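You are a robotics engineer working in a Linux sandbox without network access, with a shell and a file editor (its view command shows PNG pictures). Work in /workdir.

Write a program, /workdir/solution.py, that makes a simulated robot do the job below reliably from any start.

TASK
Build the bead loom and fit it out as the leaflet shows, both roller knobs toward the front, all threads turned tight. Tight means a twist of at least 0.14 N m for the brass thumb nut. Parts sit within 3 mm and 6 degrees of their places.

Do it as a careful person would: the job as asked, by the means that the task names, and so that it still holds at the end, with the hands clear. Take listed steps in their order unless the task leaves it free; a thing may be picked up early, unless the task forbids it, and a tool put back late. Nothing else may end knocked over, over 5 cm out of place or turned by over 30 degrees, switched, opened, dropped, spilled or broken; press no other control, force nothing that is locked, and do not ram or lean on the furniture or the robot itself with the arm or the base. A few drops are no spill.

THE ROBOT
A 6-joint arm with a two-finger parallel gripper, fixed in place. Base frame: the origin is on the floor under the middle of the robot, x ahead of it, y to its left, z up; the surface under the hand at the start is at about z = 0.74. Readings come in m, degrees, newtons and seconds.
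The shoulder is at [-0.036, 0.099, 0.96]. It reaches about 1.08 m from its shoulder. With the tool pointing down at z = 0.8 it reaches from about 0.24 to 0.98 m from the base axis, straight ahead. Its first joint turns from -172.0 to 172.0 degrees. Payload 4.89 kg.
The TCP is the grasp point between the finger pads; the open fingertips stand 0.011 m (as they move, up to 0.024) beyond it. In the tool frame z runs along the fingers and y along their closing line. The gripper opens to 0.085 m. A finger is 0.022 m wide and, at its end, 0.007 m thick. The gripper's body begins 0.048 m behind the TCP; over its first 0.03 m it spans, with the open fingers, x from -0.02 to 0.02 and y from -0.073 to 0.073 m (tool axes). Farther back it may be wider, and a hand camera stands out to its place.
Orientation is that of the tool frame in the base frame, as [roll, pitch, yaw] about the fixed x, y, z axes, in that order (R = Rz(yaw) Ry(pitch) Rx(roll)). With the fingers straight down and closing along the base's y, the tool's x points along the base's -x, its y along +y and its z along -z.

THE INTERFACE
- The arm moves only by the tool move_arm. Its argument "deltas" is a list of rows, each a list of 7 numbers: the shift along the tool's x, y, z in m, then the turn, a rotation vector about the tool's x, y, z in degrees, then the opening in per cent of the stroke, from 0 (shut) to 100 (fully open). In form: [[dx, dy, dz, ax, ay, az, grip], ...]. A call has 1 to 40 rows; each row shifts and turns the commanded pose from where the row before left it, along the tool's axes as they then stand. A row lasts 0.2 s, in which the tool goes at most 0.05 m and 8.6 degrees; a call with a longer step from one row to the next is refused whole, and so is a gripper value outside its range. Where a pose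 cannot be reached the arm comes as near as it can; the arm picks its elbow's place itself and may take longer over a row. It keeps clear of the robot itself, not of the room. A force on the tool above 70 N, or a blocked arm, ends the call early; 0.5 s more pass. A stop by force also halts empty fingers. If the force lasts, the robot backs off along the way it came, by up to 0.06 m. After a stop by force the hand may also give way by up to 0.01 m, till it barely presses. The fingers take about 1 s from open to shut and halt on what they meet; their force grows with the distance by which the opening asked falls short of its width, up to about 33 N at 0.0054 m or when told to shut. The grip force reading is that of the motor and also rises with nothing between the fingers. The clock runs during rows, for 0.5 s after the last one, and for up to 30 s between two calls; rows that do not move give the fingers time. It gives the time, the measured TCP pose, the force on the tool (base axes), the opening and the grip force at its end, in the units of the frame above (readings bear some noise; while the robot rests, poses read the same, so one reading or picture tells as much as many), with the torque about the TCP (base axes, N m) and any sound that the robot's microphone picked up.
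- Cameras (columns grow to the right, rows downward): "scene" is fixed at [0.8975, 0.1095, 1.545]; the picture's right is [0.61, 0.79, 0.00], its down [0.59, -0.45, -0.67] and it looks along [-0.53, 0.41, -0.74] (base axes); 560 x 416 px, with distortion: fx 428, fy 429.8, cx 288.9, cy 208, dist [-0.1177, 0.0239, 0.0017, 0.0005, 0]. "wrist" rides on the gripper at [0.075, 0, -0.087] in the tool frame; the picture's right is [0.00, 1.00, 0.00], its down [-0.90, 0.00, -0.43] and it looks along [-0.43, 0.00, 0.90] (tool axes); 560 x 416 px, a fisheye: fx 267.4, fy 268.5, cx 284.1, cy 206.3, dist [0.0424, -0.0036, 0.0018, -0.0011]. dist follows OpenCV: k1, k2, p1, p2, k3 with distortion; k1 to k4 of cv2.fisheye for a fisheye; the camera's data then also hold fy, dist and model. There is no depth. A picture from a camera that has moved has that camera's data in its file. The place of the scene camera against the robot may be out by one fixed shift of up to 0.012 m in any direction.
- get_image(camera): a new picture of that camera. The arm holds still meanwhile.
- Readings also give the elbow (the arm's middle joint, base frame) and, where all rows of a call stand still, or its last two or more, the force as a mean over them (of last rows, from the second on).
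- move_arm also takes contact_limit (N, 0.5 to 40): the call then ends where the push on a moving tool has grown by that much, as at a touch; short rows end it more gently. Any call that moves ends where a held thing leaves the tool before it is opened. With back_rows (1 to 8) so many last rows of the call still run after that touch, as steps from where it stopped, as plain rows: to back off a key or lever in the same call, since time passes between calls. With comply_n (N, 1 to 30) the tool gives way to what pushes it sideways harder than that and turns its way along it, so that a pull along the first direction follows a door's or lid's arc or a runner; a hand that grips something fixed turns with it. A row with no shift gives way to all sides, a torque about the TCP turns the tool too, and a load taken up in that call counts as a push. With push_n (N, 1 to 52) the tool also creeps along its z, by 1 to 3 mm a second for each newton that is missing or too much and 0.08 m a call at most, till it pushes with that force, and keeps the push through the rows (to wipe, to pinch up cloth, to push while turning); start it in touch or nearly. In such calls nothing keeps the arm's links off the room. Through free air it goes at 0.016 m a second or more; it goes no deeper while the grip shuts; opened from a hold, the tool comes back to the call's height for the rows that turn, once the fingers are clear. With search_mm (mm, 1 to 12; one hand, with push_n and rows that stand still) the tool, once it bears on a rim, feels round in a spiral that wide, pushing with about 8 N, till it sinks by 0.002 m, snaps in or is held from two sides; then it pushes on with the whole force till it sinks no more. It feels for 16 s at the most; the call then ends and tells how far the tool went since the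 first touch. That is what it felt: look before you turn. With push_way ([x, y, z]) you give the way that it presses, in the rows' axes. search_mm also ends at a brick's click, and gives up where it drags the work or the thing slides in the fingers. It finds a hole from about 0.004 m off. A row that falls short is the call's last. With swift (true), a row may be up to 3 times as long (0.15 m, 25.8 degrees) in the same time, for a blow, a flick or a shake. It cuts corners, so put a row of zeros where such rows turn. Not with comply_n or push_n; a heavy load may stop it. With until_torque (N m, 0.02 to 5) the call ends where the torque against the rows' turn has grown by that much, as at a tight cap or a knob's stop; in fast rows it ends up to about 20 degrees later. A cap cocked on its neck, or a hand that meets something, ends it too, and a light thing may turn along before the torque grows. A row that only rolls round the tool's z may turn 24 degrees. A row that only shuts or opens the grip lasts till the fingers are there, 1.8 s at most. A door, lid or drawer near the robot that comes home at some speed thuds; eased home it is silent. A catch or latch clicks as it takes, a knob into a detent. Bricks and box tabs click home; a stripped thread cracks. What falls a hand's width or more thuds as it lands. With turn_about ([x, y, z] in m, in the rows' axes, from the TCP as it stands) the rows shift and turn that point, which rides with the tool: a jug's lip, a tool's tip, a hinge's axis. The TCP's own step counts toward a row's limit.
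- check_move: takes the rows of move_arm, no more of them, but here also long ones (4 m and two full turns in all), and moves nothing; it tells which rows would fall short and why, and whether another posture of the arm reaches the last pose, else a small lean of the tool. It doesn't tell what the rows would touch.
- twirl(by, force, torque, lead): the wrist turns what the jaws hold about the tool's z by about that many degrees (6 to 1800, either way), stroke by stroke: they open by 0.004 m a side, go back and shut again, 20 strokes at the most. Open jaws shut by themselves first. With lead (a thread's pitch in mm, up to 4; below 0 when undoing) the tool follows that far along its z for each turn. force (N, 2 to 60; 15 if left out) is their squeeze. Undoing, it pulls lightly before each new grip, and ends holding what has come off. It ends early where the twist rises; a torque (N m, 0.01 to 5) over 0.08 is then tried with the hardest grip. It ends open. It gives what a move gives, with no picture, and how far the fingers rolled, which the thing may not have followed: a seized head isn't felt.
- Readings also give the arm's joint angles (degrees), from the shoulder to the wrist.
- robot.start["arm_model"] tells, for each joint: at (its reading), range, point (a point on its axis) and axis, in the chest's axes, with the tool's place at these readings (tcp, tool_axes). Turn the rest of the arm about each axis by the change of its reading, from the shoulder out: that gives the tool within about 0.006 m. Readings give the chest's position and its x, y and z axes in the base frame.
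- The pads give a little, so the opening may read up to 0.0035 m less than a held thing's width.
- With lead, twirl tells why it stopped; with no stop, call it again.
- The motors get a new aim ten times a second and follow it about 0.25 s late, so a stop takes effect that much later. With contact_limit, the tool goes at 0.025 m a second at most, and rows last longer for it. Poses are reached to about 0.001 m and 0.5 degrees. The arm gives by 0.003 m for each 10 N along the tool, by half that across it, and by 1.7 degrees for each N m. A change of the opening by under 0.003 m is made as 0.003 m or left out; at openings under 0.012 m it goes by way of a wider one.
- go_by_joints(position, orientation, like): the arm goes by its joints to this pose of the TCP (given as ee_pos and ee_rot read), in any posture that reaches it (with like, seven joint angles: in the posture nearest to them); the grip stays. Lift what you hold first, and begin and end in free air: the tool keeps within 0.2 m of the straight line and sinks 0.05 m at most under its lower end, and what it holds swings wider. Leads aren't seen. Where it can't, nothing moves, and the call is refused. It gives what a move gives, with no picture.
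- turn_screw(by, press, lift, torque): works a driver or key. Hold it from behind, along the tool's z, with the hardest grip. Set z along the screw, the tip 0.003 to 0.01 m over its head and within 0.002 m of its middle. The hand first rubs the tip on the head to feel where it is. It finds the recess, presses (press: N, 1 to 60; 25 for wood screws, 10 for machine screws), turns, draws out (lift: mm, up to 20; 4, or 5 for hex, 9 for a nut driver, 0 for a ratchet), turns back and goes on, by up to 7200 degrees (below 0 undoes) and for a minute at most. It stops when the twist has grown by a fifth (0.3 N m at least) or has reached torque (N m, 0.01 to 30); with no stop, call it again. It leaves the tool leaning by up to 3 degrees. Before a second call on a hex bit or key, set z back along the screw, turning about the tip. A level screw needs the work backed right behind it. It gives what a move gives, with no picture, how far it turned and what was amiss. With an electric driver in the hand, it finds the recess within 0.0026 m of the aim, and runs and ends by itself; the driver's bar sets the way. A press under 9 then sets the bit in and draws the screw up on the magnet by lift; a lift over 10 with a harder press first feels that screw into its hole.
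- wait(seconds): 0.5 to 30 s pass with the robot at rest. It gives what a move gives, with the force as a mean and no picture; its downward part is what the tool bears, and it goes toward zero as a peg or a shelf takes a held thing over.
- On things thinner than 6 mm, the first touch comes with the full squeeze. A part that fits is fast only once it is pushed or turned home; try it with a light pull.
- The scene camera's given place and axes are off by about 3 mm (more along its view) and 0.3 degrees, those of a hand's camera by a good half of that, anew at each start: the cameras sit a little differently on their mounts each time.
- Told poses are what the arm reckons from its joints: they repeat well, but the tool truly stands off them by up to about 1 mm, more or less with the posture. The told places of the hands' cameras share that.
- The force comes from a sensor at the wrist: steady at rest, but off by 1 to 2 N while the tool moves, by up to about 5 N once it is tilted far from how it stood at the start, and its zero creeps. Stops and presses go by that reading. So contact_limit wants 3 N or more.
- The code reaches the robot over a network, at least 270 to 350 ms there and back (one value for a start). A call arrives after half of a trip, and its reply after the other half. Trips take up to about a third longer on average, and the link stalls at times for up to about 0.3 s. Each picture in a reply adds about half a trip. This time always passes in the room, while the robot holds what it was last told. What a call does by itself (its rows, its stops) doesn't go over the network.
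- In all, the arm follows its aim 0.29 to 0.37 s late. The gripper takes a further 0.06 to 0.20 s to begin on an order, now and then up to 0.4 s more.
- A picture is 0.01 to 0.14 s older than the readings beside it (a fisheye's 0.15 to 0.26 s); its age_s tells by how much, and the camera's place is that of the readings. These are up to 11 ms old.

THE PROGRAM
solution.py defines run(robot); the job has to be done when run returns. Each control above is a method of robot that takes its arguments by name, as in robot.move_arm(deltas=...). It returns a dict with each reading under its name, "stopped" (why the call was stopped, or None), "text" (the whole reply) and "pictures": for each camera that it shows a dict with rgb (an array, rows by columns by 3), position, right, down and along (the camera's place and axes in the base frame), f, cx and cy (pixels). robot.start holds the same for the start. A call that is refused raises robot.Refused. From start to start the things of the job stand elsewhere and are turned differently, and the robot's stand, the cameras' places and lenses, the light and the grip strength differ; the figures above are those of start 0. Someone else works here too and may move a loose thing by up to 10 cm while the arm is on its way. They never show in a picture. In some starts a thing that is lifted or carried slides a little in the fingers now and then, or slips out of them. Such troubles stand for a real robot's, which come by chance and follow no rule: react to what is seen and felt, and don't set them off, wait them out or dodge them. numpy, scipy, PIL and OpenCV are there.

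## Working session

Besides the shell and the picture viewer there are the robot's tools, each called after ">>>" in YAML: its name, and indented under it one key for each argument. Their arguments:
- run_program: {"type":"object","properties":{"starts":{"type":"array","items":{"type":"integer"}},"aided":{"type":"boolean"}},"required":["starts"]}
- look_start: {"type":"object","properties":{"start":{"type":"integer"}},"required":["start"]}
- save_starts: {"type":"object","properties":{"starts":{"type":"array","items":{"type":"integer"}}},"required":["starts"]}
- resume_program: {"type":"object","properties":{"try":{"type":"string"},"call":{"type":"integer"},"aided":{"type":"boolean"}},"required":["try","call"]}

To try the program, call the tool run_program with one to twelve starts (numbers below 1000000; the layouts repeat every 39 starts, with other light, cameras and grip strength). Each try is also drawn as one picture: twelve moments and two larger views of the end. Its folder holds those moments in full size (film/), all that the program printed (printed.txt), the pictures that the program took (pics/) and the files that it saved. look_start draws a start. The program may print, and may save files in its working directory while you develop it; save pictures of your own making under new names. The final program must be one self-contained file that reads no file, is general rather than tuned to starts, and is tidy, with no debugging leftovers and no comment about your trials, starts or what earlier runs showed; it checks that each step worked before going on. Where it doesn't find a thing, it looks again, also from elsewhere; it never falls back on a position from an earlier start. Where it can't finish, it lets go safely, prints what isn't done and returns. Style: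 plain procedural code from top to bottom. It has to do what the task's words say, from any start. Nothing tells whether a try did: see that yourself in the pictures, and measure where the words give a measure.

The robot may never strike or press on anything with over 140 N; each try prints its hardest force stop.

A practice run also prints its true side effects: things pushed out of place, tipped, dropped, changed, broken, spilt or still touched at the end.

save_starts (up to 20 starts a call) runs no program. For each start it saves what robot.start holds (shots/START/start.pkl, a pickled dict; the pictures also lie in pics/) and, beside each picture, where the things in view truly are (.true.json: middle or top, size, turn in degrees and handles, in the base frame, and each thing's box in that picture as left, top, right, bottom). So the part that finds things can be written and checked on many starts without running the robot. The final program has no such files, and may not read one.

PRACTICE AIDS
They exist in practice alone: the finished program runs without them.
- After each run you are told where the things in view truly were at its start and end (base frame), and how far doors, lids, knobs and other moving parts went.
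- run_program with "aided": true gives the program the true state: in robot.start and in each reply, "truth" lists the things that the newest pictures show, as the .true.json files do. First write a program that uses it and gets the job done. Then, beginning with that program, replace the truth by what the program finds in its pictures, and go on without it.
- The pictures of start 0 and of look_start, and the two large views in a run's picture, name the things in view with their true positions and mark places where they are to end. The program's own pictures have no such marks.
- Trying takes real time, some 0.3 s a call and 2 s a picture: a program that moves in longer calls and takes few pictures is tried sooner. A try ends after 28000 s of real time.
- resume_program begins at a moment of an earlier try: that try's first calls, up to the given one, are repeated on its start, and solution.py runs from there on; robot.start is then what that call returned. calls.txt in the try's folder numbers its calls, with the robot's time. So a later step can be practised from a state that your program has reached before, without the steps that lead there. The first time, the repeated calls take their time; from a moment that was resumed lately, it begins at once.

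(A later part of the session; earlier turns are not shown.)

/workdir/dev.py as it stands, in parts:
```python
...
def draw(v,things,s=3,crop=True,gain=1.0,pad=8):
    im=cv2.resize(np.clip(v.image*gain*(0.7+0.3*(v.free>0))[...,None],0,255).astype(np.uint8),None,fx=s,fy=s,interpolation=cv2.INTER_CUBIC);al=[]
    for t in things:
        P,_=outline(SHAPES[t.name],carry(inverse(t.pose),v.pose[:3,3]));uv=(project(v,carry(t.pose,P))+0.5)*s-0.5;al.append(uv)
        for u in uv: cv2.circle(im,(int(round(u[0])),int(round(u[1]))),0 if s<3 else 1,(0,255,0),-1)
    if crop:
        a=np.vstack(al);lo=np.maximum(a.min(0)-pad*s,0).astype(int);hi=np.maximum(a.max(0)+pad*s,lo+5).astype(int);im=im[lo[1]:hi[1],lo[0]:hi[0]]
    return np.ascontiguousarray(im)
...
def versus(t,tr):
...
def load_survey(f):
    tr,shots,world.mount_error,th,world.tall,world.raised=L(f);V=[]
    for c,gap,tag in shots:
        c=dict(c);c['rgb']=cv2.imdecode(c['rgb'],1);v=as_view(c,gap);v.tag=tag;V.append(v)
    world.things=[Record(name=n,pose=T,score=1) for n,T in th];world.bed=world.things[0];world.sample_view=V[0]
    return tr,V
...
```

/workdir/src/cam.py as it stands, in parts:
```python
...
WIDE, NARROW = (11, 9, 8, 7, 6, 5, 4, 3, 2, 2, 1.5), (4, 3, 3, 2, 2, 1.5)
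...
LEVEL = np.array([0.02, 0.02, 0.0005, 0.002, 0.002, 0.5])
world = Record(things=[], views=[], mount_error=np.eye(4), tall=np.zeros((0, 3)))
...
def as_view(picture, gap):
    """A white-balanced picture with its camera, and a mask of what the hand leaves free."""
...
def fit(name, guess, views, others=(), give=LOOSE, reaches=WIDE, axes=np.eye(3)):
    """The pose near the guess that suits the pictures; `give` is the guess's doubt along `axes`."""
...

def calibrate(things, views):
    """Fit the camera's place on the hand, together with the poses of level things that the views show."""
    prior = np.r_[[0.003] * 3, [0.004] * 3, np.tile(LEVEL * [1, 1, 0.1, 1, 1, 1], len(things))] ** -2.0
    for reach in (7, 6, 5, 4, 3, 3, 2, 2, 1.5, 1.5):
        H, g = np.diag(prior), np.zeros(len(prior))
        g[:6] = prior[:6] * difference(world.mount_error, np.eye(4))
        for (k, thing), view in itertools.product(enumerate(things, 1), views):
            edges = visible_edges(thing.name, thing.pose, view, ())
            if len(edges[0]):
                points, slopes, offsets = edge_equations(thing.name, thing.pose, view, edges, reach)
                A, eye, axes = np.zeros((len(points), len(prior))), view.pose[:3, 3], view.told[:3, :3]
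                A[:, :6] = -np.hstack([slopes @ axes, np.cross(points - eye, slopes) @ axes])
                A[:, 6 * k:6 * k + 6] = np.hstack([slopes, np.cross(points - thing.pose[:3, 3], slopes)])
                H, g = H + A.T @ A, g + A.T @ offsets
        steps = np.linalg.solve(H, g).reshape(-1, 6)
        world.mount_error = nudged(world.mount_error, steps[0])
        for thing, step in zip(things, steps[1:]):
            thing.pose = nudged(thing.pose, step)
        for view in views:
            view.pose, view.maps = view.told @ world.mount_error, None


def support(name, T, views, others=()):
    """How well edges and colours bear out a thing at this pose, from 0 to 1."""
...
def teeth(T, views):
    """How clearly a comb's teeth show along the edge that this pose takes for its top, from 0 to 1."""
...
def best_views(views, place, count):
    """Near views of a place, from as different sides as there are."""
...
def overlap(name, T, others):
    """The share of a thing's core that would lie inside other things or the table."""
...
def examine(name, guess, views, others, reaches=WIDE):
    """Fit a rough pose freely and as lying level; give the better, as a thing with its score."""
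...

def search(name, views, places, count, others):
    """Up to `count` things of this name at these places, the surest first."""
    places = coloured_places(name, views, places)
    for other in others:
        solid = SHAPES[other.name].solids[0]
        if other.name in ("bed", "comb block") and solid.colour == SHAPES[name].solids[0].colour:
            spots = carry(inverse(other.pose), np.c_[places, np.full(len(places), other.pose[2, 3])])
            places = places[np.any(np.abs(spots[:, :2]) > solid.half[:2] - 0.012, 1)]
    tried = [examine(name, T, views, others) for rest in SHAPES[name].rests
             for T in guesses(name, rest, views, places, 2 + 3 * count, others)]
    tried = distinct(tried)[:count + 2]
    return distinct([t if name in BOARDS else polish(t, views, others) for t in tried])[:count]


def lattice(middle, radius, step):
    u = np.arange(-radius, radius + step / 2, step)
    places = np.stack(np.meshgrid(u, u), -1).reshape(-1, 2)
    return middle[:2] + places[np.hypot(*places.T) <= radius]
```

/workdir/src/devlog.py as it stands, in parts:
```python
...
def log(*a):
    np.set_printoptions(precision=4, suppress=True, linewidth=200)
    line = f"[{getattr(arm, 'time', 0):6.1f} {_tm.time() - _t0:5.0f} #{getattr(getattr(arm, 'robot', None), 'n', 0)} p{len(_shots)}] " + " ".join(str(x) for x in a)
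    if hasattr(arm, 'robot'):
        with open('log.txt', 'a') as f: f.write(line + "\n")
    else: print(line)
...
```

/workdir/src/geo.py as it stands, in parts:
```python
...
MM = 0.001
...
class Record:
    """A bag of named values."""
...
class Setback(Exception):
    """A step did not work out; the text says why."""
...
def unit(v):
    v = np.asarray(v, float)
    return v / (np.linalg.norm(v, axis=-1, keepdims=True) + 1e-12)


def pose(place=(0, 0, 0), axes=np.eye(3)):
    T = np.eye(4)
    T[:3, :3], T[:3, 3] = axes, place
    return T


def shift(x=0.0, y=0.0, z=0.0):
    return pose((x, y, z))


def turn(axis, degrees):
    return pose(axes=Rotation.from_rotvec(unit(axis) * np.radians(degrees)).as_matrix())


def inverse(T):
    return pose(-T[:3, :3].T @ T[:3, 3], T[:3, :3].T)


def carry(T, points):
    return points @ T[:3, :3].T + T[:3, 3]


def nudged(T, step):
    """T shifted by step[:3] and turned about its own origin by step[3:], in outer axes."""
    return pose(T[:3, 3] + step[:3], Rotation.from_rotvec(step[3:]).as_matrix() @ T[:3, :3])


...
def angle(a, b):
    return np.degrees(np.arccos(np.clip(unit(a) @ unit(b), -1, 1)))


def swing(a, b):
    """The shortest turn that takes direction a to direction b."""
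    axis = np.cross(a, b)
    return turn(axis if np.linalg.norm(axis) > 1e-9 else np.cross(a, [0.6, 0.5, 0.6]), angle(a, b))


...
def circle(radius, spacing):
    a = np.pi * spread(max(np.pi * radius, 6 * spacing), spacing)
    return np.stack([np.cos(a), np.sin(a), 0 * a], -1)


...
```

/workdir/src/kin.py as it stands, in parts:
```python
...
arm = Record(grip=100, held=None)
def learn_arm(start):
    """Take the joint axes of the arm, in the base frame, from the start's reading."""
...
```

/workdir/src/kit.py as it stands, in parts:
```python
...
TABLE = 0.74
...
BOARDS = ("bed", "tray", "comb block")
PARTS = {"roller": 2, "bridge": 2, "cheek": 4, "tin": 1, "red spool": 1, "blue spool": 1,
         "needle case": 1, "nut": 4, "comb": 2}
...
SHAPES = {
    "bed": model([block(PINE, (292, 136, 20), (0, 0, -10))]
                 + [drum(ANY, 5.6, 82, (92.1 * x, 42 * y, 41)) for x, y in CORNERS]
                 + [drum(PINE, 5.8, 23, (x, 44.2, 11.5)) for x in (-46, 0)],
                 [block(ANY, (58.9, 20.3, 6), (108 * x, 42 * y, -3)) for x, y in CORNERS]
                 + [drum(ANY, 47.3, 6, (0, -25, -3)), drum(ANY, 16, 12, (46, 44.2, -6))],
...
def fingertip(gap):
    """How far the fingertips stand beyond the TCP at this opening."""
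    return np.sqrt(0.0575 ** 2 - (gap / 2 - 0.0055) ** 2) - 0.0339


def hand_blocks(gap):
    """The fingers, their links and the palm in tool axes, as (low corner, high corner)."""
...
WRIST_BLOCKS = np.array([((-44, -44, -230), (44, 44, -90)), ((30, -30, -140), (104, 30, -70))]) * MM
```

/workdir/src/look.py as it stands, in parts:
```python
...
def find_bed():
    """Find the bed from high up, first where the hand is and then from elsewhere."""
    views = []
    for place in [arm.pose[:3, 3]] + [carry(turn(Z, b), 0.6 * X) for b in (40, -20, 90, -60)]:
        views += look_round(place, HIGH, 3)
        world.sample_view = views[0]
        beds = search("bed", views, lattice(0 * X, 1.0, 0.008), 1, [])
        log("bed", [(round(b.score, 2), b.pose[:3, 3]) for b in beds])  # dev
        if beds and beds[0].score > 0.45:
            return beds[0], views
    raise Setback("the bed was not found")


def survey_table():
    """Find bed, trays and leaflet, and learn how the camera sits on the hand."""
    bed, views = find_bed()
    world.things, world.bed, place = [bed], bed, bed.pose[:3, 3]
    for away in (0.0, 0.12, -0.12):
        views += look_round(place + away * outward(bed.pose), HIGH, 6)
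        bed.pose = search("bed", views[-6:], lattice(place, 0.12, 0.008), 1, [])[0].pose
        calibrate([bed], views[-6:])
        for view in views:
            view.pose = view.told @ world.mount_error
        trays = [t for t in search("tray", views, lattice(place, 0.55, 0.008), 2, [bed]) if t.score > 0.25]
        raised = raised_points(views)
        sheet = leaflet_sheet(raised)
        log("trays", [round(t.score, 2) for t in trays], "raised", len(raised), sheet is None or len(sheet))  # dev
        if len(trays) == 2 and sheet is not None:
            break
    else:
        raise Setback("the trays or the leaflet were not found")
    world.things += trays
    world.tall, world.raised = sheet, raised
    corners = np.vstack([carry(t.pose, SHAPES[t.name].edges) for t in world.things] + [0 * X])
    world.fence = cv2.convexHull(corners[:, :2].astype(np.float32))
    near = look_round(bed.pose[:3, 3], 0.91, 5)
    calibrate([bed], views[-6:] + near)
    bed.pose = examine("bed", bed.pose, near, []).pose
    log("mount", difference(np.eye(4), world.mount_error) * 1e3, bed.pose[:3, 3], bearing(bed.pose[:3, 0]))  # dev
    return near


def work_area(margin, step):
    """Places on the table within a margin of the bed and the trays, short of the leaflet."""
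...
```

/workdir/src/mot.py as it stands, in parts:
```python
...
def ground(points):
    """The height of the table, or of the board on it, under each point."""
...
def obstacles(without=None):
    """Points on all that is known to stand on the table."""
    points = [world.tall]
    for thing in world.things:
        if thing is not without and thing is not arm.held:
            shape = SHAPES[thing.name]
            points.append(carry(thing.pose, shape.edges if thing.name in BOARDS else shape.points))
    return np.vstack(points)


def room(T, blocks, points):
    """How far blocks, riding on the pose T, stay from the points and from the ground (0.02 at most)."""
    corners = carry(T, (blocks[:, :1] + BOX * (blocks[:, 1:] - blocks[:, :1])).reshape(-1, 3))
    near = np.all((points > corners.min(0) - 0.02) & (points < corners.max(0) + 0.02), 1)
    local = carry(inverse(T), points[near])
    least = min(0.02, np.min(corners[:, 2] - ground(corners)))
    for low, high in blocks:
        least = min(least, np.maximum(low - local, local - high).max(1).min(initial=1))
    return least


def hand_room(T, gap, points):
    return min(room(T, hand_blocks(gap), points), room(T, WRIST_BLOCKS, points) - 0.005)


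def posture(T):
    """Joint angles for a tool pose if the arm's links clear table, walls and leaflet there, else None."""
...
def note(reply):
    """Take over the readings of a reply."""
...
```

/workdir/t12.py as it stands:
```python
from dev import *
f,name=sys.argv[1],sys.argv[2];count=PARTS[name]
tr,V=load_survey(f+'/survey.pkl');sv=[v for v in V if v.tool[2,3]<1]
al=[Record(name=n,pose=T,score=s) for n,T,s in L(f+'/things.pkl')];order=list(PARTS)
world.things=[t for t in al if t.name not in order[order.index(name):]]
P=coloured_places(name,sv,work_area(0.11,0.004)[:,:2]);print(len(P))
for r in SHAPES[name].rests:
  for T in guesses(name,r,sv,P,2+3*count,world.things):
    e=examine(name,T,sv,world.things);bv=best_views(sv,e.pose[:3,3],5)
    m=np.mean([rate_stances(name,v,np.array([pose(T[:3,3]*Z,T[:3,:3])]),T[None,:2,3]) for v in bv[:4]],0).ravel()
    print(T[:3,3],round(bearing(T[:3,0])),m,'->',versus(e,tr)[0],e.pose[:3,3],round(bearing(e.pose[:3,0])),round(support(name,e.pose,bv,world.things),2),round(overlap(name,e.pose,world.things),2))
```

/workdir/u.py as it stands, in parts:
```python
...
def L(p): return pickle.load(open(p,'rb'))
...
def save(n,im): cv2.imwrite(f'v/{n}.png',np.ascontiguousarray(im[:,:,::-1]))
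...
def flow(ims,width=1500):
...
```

View /workdir/v/a.png

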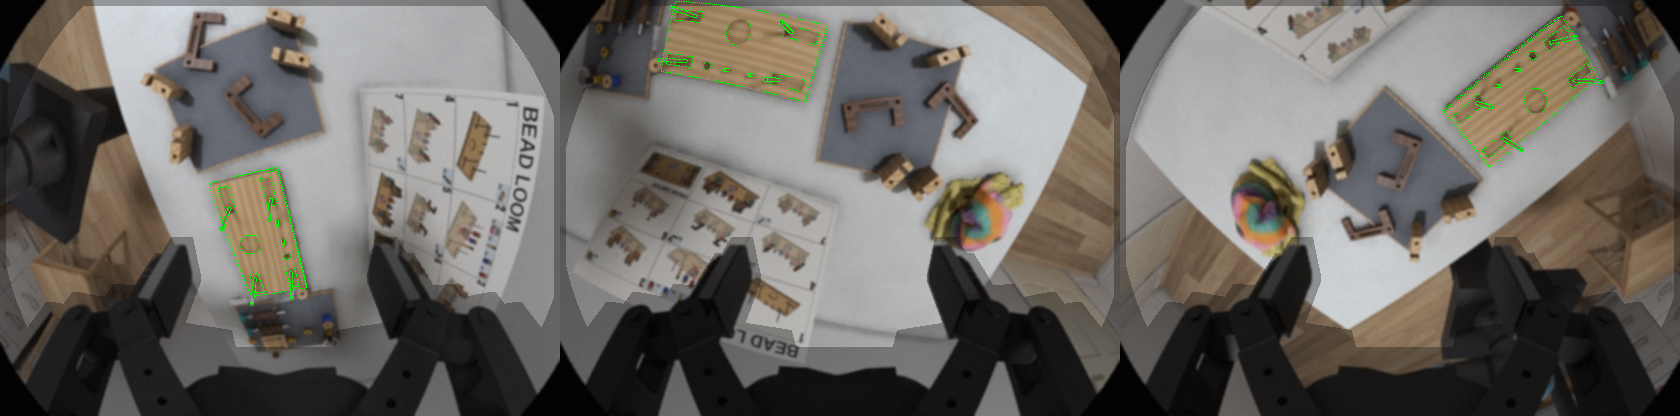

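```bash
cd /workdir; python3 - <<'E'
s=open('src/look.py').read()
a=s.index('        beds = search("bed", views, lattice(0 * X');b=s.index('    raise Setback("the bed was not found")')
s=s[:a]+'''        for bed in search("bed", views, lattice(0 * X, 1.0, 0.008), 2, []):
            calibrate([bed], views)
            bed = examine("bed", bed.pose, views, [])
            log("bed", round(bed.score, 2), bed.pose[:3, 3])  # dev
            if bed.score > 0.45:
                return bed, views
            remount(np.eye(4), views)
'''+s[b:]
s=s.replace('''        calibrate([bed], views[-6:])
        for view in views:
            view.pose = view.told @ world.mount_error
''','''        calibrate([bed], views[-6:])
        remount(world.mount_error, views)
''')
open('src/look.py','w').write(s)
s=open('src/cam.py').read()
s=s.replace('''        world.mount_error = nudged(world.mount_error, steps[0])
''','''        remount(nudged(world.mount_error, steps[0]), views)
''').replace('''        for view in views:
            view.pose, view.maps = view.told @ world.mount_error, None
''','')
s=s.replace('''def calibrate(''','''def remount(error, views):
    world.mount_error = error
    for view in views:
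        view.pose, view.maps = view.told @ error, None


def calibrate(''')
open('src/cam.py','w').write(s)
E
cat > t14.py <<'E'
from dev import *
ims=[]
for f in ('runs/011_start8','runs/011_start21'):
    tr,V=load_survey(f+'/survey.pkl');sv=[v for v in V if v.tool[2,3]<1]
    world.things=[Record(name=n,pose=T,score=s) for n,T,s in L(f+'/things.pkl') if n!='comb']
    for x in tr:
        if x['name']!='warp comb' or x['tilt']<60: continue
        c=np.array(x['centre']);bv=best_views(sv,c,5);print(x)
        e=search('comb',sv,lattice(c,0.02,0.004),1,world.things)
        if e: print(versus(e[0],tr)[0])
        out=[]
        for az in range(0,360,15):
            T=pose(c)@turn(Z,az)@turn(Y,x['tilt']);T=fit('comb',T,bv,world.things,LEVEL*[.1,.1,2,1,1,1],NARROW);out.append((support('comb',T,bv,world.things)*teeth(T,bv),az,T))
        s,az,T=max(out,key=lambda o:o[0]);print('forced',round(s,2),az,round(support('comb',T,bv,world.things),2),overlap('comb',T,world.things),T[:3,3])
        g=examine('comb',T,sv,world.things,NARROW);print('from forced',versus(g,tr)[0])
        ims+=[draw(v,[Record(name='comb',pose=T)],4,pad=7,gain=1.2) for v in bv]+[np.zeros((5,1500,3),np.uint8)]
save('a',flow(ims,1700))
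E
python3 t14.py
```

```text
{'name': 'warp comb', 'centre': [0.758, 0.298, 0.748], 'size': [0.006, 0.048, 0.022], 'yaw': -90.0, 'tilt': 100, 'foot_top_z': [0.74, 0.755]}
comb 0.63 d0.8 t101/100
forced 0.5 300 0.51 0.0 [0.758  0.2988 0.7488]
from forced comb 0.63 d0.8 t100/100
{'name': 'warp comb', 'centre': [0.842, 0.405, 0.747], 'size': [0.006, 0.048, 0.022], 'yaw': -165.0, 'tilt': 111, 'foot_top_z': [0.74, 0.754]}
comb 0.61 d0.7 t113/111
forced 0.61 15 0.63 0.0 [0.8415 0.405  0.7474]
from forced comb 0.61 d0.8 t114/111
{'name': 'warp comb', 'centre': [0.782, 0.324, 0.747], 'size': [0.006, 0.048, 0.022], 'yaw': 18.0, 'tilt': 113, 'foot_top_z': [0.74, 0.754]}
comb 0.74 d1.1 t114/113
forced 0.73 15 0.75 0.0 [0.7815 0.3237 0.748 ]
from forced comb 0.73 d1.1 t114/113
```

View /workdir/v/a.png

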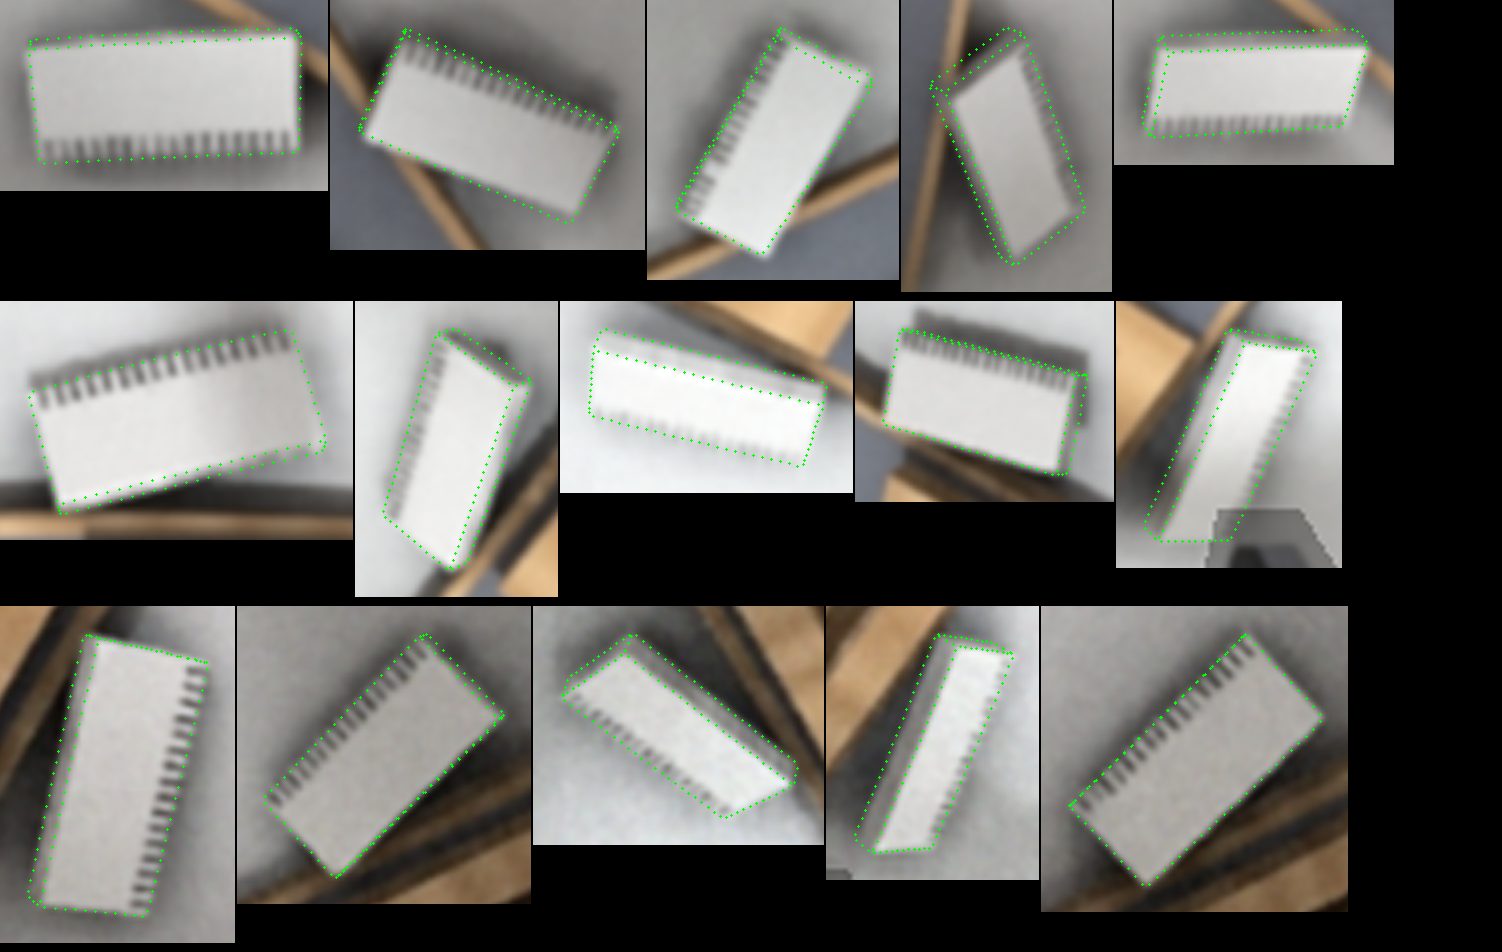

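```bash
cd /workdir; python3 t12.py runs/011_start21 comb
```

```text
14043
[0.291  0.4954 0.751 ] 90 [0.5653 0.2584] -> **comb 0.00 d466.7 t24/0 [0.2873 0.4889 0.7347] 90 0.59 1.0
[0.287  0.4954 0.751 ] 90 [0.5254 0.2605] -> **comb 0.00 d471.6 t17/0 [0.2825 0.4902 0.734 ] 89 0.48 1.0
[0.275  0.4954 0.751 ] 90 [0.467  0.2691] -> **comb 0.00 d480.9 t8/0 [0.2729 0.4918 0.7321] 89 0.48 1.0
[0.267  0.4954 0.751 ] 90 [0.5337 0.2308] -> **comb 0.00 d492.1 t3/0 [0.2609 0.4931 0.7321] 89 0.42 1.0
[0.291  0.4954 0.7708] 90 [0.519  0.2297] -> **comb 0.11 d466.9 t13/0 [0.2905 0.4961 0.7506] 88 0.36 0.0
[0.295  0.4954 0.7708] 90 [0.5111 0.223 ] -> **comb 0.12 d465.7 [0.2908 0.4939 0.7492] 89 0.38 0.0
[0.263  0.4954 0.751 ] 90 [0.5191 0.209 ] -> **comb 0.00 d492.2 t165/0 [0.2596 0.4915 0.7368] -90 0.38 0.55
[0.359  0.4954 0.751 ] 90 [0.524  0.1436] -> **comb 0.00 d409.9 t3/0 [0.3561 0.4914 0.7272] 89 0.59 1.0
[0.495  0.4834 0.7628] -86 [0.4863 0.1528] -> **comb 0.00 d295.4 t79/0 [0.4964 0.4816 0.7555] -70 0.0 0.75
[0.499  0.4834 0.7628] -86 [0.5038 0.1628] -> **comb 0.00 d295.5 t101/0 [0.4964 0.4818 0.7551] 112 0.46 1.0
[0.783  0.3234 0.743 ] -154 [0.6071 0.0663] -> comb 0.54 d1.3 t111/113 [0.7808 0.3236 0.7465] 37 0.56 0.0
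[0.503  0.4834 0.7628] -86 [0.4646 0.164 ] -> **comb 0.00 d291.7 t89/0 [0.5026 0.4822 0.7576] -3 0.15 0.46
[0.783  0.3234 0.7511] -154 [0.6206 0.0529] -> comb 0.74 d1.1 t114/113 [0.7814 0.3237 0.7479] 18 0.76 0.0
[0.475  0.4834 0.7628] -86 [0.4192 0.1791] -> **comb 0.00 d309.6 t74/0 [0.4761 0.4819 0.7533] -88 0.0 0.75
[0.783  0.3234 0.743 ] -171 [0.5625 0.0523] -> **comb 0.53 d0.8 t90/113 [0.7812 0.3238 0.7468] 2 0.55 0.0
[0.283  0.4874 0.7628] -86 [0.3299 0.2106] -> **comb 0.00 d467.2 t68/0 [0.2839 0.4849 0.7526] -90 0.0 1.0
```

```bash
cd /workdir; cat > src/grip.py <<'E'


# ---------------------------------------------------------------- planning grasps

def pinch(closing, width, across, at=(0, 0, 0)):
    """Two opposite faces of a part: a frame between them with y across, their distance and half sizes."""
    return pose(np.array(at) * MM) @ swing(Y, closing), width * MM, np.array(across) * MM / 2


def round_pinches(width, length):
    return [(turn(Z, a), width * MM, np.array([4, length]) * MM / 2) for a in range(0, 180, 15)]


PINCHES = {
    "cheek": [pinch(Y, 18, (57, 63)), pinch(X, 57, (18, 63)), pinch(Z, 63, (57, 18))],
    "bridge": [pinch(X, 19.6, (64, 12), (-16.7, 0, 0)), pinch(Z, 12, (19.6, 64), (-16.7, 0, 0))]
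              + [pinch(Y, 17.5, (32, 12), (10, y, 0)) for y in (-42.25, 42.25)]
              + [pinch(X, 53, (17.5, 12), (0, y, 0)) for y in (-42.25, 42.25)],
    "comb": [pinch(X, 6, (48, 22)), pinch(Y, 48, (6, 22)), pinch(Z, 22, (6, 48))],
    "roller": round_pinches(24, 64),
    "tin": round_pinches(46, 26),
    "needle case": round_pinches(15, 60),
    "red spool": round_pinches(26, 36),
    "blue spool": round_pinches(26, 36),
    "nut": round_pinches(22, 14),
}
PAD = np.array([(x, 0, -z) for x in np.arange(-10.5, 11) for z in np.arange(0.5, 26)]) * MM
PAD_WORTH = np.minimum(np.minimum(0.011 - np.abs(PAD[:, 0]), -PAD[:, 2]) / 0.003, 1)
TIP_SPARE = 0.0015


def holds(thing, goal, floor, straight):
    """Ways to hold a thing where it lies and, over a floor at this height, at a goal; the best first.

    Each is (merit, the tool's pose in the thing's axes, the width gripped).
    """
    found, depths = [], np.arange(0.003, 0.0245, 0.0005)
    for (frame, width, half), pitch, side in itertools.product(PINCHES[thing.name], range(0, 360, 15), (0, 180)):
        A = frame @ turn(Y, pitch) @ turn(Z, side)
        here, there = thing.pose @ A, goal @ A
        leans = np.array([angle(here[:3, 2], -Z), angle(there[:3, 2], -Z)])
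        if leans.max() > 68 or straight and leans[1] > 1 or abs(here[2, 1]) > 0.45 or abs(there[2, 1]) > 0.3:
            continue
        to_face = inverse(frame) @ A
        entry = np.abs(to_face[[0, 2], 2]) @ half
        tip = np.array([(x, y * (width / 2 + d), 0) for x in (-0.011, 0.011) for y in (-1, 1) for d in (0, 0.014)])
        for offset in np.array([0] if straight and half[0] < 0.003 else [0, -5, 5, -10, 10, -16, 16]) * MM:
            tips = np.c_[0 * depths + offset, 0 * depths, depths - entry]
            corners = carry(here, tips[:, None] + tip)
            spare = np.minimum(corners[..., 2] - ground(corners), carry(there, tips[:, None] + tip)[..., 2] - floor)
            for place in tips[np.cumprod(spare.min(1) > TIP_SPARE) > 0][::-10]:
                pad = carry(to_face, PAD + place)
                touch = PAD_WORTH * np.all(np.abs(pad[:, [0, 2]]) < half, 1)
                if touch.sum() > 10:
                    lever = np.linalg.norm(carry(frame, touch @ pad / touch.sum())[:2])
                    merit = np.log(min(touch.sum(), 300)) - lever / 0.025 - width / 0.1 - np.sum((leans / 70) ** 2) \
                        - 3 * abs(here[2, 1]) - 3 * abs(there[2, 1]) - abs(offset) / 0.1
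                    found.append((merit, A @ pose(place - fingertip(width) * Z), width))
    return sorted(found, key=lambda f: -f[0])


def backed_off(T, length):
    """A tool pose drawn back as nearly upward as the fingers can slide along what they straddle."""
    return pose(length * unit(Z - T[2, 1] * T[:3, 1])) @ T


def room_to_work(T, width, slack, rise, points):
    """The hand's room at a pose, open and shut, if the arm can reach it from above; else none."""
    joints, above = posture(T), posture(backed_off(T, rise))
    if joints is None or above is None or abs(joints[5] - above[5]) > 1:
        return -1
    beside = min(room(P, hand_blocks(gap), points, False) for P, gap in
                 ((T, width), (T, width + 2 * slack), (backed_off(T, 0.02), width + 2 * slack)))
    return min(beside, room(T, WRIST_BLOCKS, points) - 0.005) if hand_room(T, width, points[:0]) > MM else -1


def plan_transfer(thing, goals, floor, rise, straight):
    """The best way to take a thing to one of these goals, which differ only in place and heading."""
    points, own = obstacles(thing), carry(thing.pose, SHAPES[thing.name].points)
    best, tries = None, 0
    for merit, hold, width in holds(thing, goals[0], floor, straight):
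        if best and merit <= best.merit or tries > 60:
            break
        T = thing.pose @ hold
        for slack, cost in ((0.007, 0), (0.004, 0.25)):
            space = room_to_work(T, width, slack, 0.04, points)
            fair = merit - cost - max(0, 0.005 - space) / 0.004
            if space < 0.0015 or best and fair <= best.merit or room(T, hand_blocks(width + 0.004), own, False) < MM:
                continue
            tries += 1
            for rank, goal in enumerate(goals):
                if best and fair - 0.002 * rank <= best.merit:
                    break
                space = room_to_work(goal @ hold @ shift(z=floor - floor), width, RELEASE, rise, points)
                total = fair - 0.002 * rank - max(0, 0.005 - space) / 0.004
                if space > 0.0015 and (not best or total > best.merit):
                    best = Record(merit=total, hold=hold, width=width, slack=slack, goal=goal)
    return best


def free_spots(thing):
    """A few roomy, level places on the table or a tray, well within reach; the best first."""
    spots = work_area(0.06, 0.015)
    spots = spots[[cv2.pointPolygonTest(world.table, tuple(s[:2]), True) > 0.03 for s in spots]]
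    size = SHAPES[thing.name].radius
    levels = ground(spots[:, None] + np.vstack([0 * X, (size + 0.008) * circle(size, 0.01)]))
    points = obstacles(thing)
    space = cKDTree(points[points[:, 2] > TABLE + 0.0095, :2]).query(spots[:, :2])[0] - size
    reach = np.linalg.norm(spots[:, :2] - arm.pivots[0][:2], axis=1)
    merit = np.minimum(space, 0.06) - 0.3 * np.maximum(np.abs(reach - 0.58) - 0.14, 0) \
        - 0.02 * np.linalg.norm(spots - thing.pose[:3, 3], axis=1)
    spots[:, 2], chosen = levels[:, 0], []
    for k in np.argsort(-merit):
        level = np.ptp(levels[k]) < MM and levels[k, 0] < TABLE + 0.012
        if level and space[k] > 0.012 and all(np.linalg.norm(spots[k] - s) > 0.05 for s in chosen):
            chosen.append(spots[k])
    return chosen[:5]


def plan_set_down(thing):
    """The best way to put a thing on a free spot: upright if that can be done, else lying."""
    spots = free_spots(thing)
    for up in {"roller": [X], "cheek": [Z, Y, -Y], "comb": [Z, X, -X]}.get(thing.name, [Z, X]):
        T = swing(up, Z)
        foot = carry(T, SHAPES[thing.name].points)[:, 2].min()
        goals = [pose(spot - foot * Z) @ turn(Z, heading) @ T for spot in spots for heading in range(0, 360, 20)]
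        plan = goals and plan_transfer(thing, goals, spots[0][2], 0.04, False)
        if plan:
            return plan
    return None
E
python3 - <<'E'
s=open('/workdir/src/grip.py').read()
s=s.replace("goal @ hold @ shift(z=floor - floor)","goal @ hold")
s=s.replace("TIP_SPARE = 0.0015","TIP_SPARE, RELEASE = 0.0015, 0.004")
open('/workdir/src/grip.py','w').write(s)
s=open('/workdir/src/mot.py').read()
s=s.replace('''def room(T, blocks, points):
    """How far blocks, riding on the pose T, stay from the points and from the ground (0.02 at most)."""''','''def room(T, blocks, points, over_ground=True):
    """How far blocks, riding on the pose T, stay from the points and the ground (0.02 at most)."""''')
s=s.replace("    least = min(0.02, np.min(corners[:, 2] - ground(corners)))","    least = min(0.02, np.min(corners[:, 2] - ground(corners))) if over_ground else 0.02")
s=s.replace('''            points.append(carry(thing.pose, shape.edges if thing.name in BOARDS else shape.points))
''','''            if thing.name != "tray":
                points.append(carry(thing.pose, shape.points))
''')
open('/workdir/src/mot.py','w').write(s)
s=open('/workdir/src/look.py').read()
s=s.replace('''    corners = np.vstack([carry(t.pose, SHAPES[t.name].edges) for t in world.things] + [0 * X])
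    world.fence = cv2.convexHull(corners[:, :2].astype(np.float32))
''','''    outline_table()
''')
s=s.replace('''def survey_table():''','''def outline_table():
    """Mark what is surely table top, and what is surely free of walls."""
    corners = np.vstack([carry(t.pose, SHAPES[t.name].edges) for t in world.things if t.name in BOARDS])
    world.table = cv2.convexHull(corners[:, :2].astype(np.float32))
    world.fence = cv2.convexHull(np.vstack([corners, 0 * X])[:, :2].astype(np.float32))


def survey_table():''')
s=s.replace('''    world.tall, world.raised = sheet, raised
''','''    world.tall = sheet
    world.raised = raised  # dev
''')
open('/workdir/src/look.py','w').write(s)
s=open('/workdir/src/cam.py').read()
s=s.replace("def search(name, views, places, count, others):","def search(name, views, places, count, others, effort=1):")
s=s.replace("places, 2 + 3 * count, others)]","places, effort * (2 + 3 * count), others)]")
open('/workdir/src/cam.py','w').write(s)
E
echo "geo kit cam kin mot look grip" > src/ORDER
cat >> dev.py <<'E'
def load_scene(f):
    tr,shots,world.mount_error,th,world.tall,world.raised=L(f+'/survey.pkl')
    world.things=[Record(name=n,pose=T,score=s) for n,T,s in L(f+'/things.pkl')];world.bed=world.things[0]
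    st=L(f"shots/{int(f.split('start')[1])%39}/start.pkl");learn_arm(st);note(st);outline_table()
    c=dict(shots[0][0]);c['rgb']=cv2.imdecode(c['rgb'],1);world.sample_view=as_view(c,0.085)
    return tr
E
cat > t15.py <<'E'
from dev import *
for f in sys.argv[1:]:
    load_scene(f);print(f)
    for t in world.things:
        if t.name in PARTS:
            t0=time.time();p=plan_set_down(t);tilt=angle(t.pose[:3,2],Z)
            if p is None: print('  **',t.name,round(tilt),'none',round(time.time()-t0,1));continue
            a,b=t.pose@p.hold,p.goal@p.hold
            if tilt>3 and t.name!='roller' or angle(a[:3,2],-Z)>3 or p.merit<3: print('  ',t.name,'tilt',round(tilt),'r',round(np.hypot(a[0,3]-.06,a[1,3]),2),'merit',round(p.merit,2),'w',p.width,'slack',p.slack,'lean',round(angle(a[:3,2],-Z)),round(angle(b[:3,2],-Z)),'->',round(angle(p.goal[:3,2],Z)),p.goal[:3,3],round(time.time()-t0,1))
E
(python3 t15.py runs/011_start{4,8,21} > o1.txt 2>&1 & python3 t15.py runs/011_start{24,37} runs/010_start14 > o2.txt 2>&1; wait); cat o1.txt o2.txt
```

```text
runs/011_start4
  ** roller 90 none 0.1
  ** roller 90 none 0.1
  ** bridge 0 none 0.0
   cheek tilt 90 r 0.44 merit 4.64 w 0.057 slack 0.004 lean 0 0 -> 90 [0.3071 0.3616 0.749 ] 1.1
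   cheek tilt 85 r 0.53 merit 4.24 w 0.063 slack 0.007 lean 5 0 -> 90 [0.3071 0.3616 0.749 ] 2.7
   nut tilt 15 r 0.74 merit 3.32 w 0.022 slack 0.007 lean 15 0 -> 0 [0.2921 0.3466 0.7465] 0.4
   nut tilt 15 r 0.61 merit 3.32 w 0.022 slack 0.007 lean 15 0 -> 0 [0.2921 0.3466 0.7465] 0.4
   nut tilt 17 r 0.87 merit 3.31 w 0.022 slack 0.007 lean 17 0 -> 0 [0.2921 0.3466 0.7465] 0.5
   comb tilt 90 r 0.85 merit 2.66 w 0.048 slack 0.007 lean 0 0 -> 90 [0.2921 0.3316 0.743 ] 0.1
runs/011_start8
  ** roller 90 none 0.0
  ** roller 90 none 0.0
  ** bridge 0 none 0.1
  ** cheek 0 none 0.0
  ** cheek 90 none 0.0
   tin tilt 0 r 0.94 merit 3.86 w 0.046 slack 0.007 lean 15 15 -> 0 [0.5597 0.3453 0.753 ] 0.7
   red spool tilt 46 r 0.74 merit 3.8 w 0.026000000000000002 slack 0.007 lean 16 30 -> 0 [0.1997 0.5253 0.7661] 0.8
   comb tilt 101 r 0.76 merit 3.04 w 0.022 slack 0.007 lean 13 0 -> 90 [0.5597 0.3453 0.743 ] 0.1
   comb tilt 84 r 0.89 merit 2.61 w 0.048 slack 0.007 lean 7 0 -> 90 [0.5597 0.3453 0.743 ] 0.1
runs/011_start21
  ** roller 90 none 0.0
  ** roller 90 none 0.0
  ** bridge 7 none 0.0
   cheek tilt 90 r 0.41 merit 3.72 w 0.057 slack 0.007 lean 30 60 -> 0 [0.133  0.4214 0.7796] 0.4
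   tin tilt 15 r 0.87 merit 3.91 w 0.046 slack 0.007 lean 0 15 -> 0 [0.148  0.4214 0.7611] 0.6
   nut tilt 3 r 0.84 merit 3.08 w 0.022 slack 0.007 lean 3 0 -> 0 [0.148  0.4214 0.7546] 0.4
   comb tilt 114 r 0.8 merit 2.85 w 0.048 slack 0.007 lean 24 0 -> 90 [0.148  0.4214 0.7511] 0.1
runs/011_start24
  ** roller 90 none 0.0
  ** roller 90 none 0.0
  ** bridge 0 none 0.0
  ** cheek 67 none 0.0
  ** cheek 0 none 0.0
   tin tilt 19 r 1.02 merit 2.63 w 0.046 slack 0.007 lean 30 45 -> 0 [0.1249 0.46   0.7611] 1.1
   needle case tilt 1 r 0.92 merit 4.26 w 0.015 slack 0.007 lean 16 15 -> 0 [0.7849 0.61   0.7781] 0.7
   nut tilt 16 r 0.93 merit 2.91 w 0.022 slack 0.007 lean 14 30 -> 0 [0.5749 0.46   0.7465] 0.6
   nut tilt 17 r 0.85 merit 3.31 w 0.022 slack 0.007 lean 17 0 -> 0 [0.5749 0.46   0.7465] 0.4
   nut tilt 90 r 0.76 merit 3.69 w 0.022 slack 0.007 lean 0 0 -> 90 [0.5749 0.46   0.7507] 0.5
   comb tilt 0 r 0.93 merit 4.02 w 0.006 slack 0.007 lean 15 15 -> 0 [0.1249 0.46   0.7591] 0.7
runs/011_start37
  ** roller 90 none 0.0
  ** roller 90 none 0.0
  ** bridge 0 none 0.0
  ** bridge 0 none 0.0
   tin tilt 19 r 1.03 merit 1.72 w 0.046 slack 0.007 lean 34 45 -> 0 [0.3406 0.4495 0.753 ] 2.4
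   red spool tilt 90 r 0.97 merit 3.16 w 0.026000000000000002 slack 0.007 lean 30 30 -> 90 [0.3406 0.4495 0.7528] 0.8
   blue spool tilt 90 r 0.88 merit 1.4 w 0.026000000000000002 slack 0.007 lean 33 60 -> 0 [0.3406 0.4495 0.758 ] 0.1
   needle case tilt 0 r 0.96 merit 4.26 w 0.015 slack 0.007 lean 15 15 -> 0 [0.3406 0.4495 0.77  ] 1.1
   nut tilt 14 r 0.98 merit 2.42 w 0.022 slack 0.007 lean 17 30 -> 0 [0.3256 0.4495 0.7465] 0.5
   nut tilt 19 r 0.74 merit 3.34 w 0.022 slack 0.007 lean 19 0 -> 0 [0.3256 0.4495 0.7465] 0.9
   nut tilt 90 r 0.82 merit 1.55 w 0.022 slack 0.007 lean 30 60 -> 0 [0.3256 0.4495 0.7465] 1.5
   comb tilt 0 r 0.92 merit 5.35 w 0.006 slack 0.007 lean 15 15 -> 0 [0.3406 0.4495 0.751 ] 0.2
runs/010_start14
   bridge tilt 8 r 0.37 merit 4.0 w 0.019600000000000003 slack 0.007 lean 8 0 -> 0 [0.2202 0.5223 0.754 ] 0.2
   cheek tilt 90 r 0.52 merit 3.83 w 0.057 slack 0.007 lean 45 45 -> 0 [0.2202 0.5223 0.7795] 0.1
   cheek tilt 90 r 0.53 merit 4.93 w 0.063 slack 0.007 lean 0 0 -> 90 [0.2202 0.5223 0.757 ] 0.8
   tin tilt 0 r 0.97 merit 3.86 w 0.046 slack 0.007 lean 15 15 -> 0 [0.2352 0.5523 0.761 ] 0.6
   blue spool tilt 90 r 1.0 merit 1.35 w 0.026000000000000002 slack 0.007 lean 21 21 -> 90 [0.2502 0.5373 0.7608] 1.7
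   needle case tilt 0 r 0.93 merit 4.26 w 0.015 slack 0.007 lean 15 15 -> 0 [0.2352 0.5373 0.778 ] 0.8
   nut tilt 19 r 0.69 merit 3.35 w 0.022 slack 0.007 lean 19 0 -> 0 [0.6102 0.4473 0.7465] 0.4
   comb tilt 14 r 0.84 merit 5.2 w 0.006 slack 0.007 lean 14 0 -> 0 [0.2352 0.5223 0.759 ] 0.1
```

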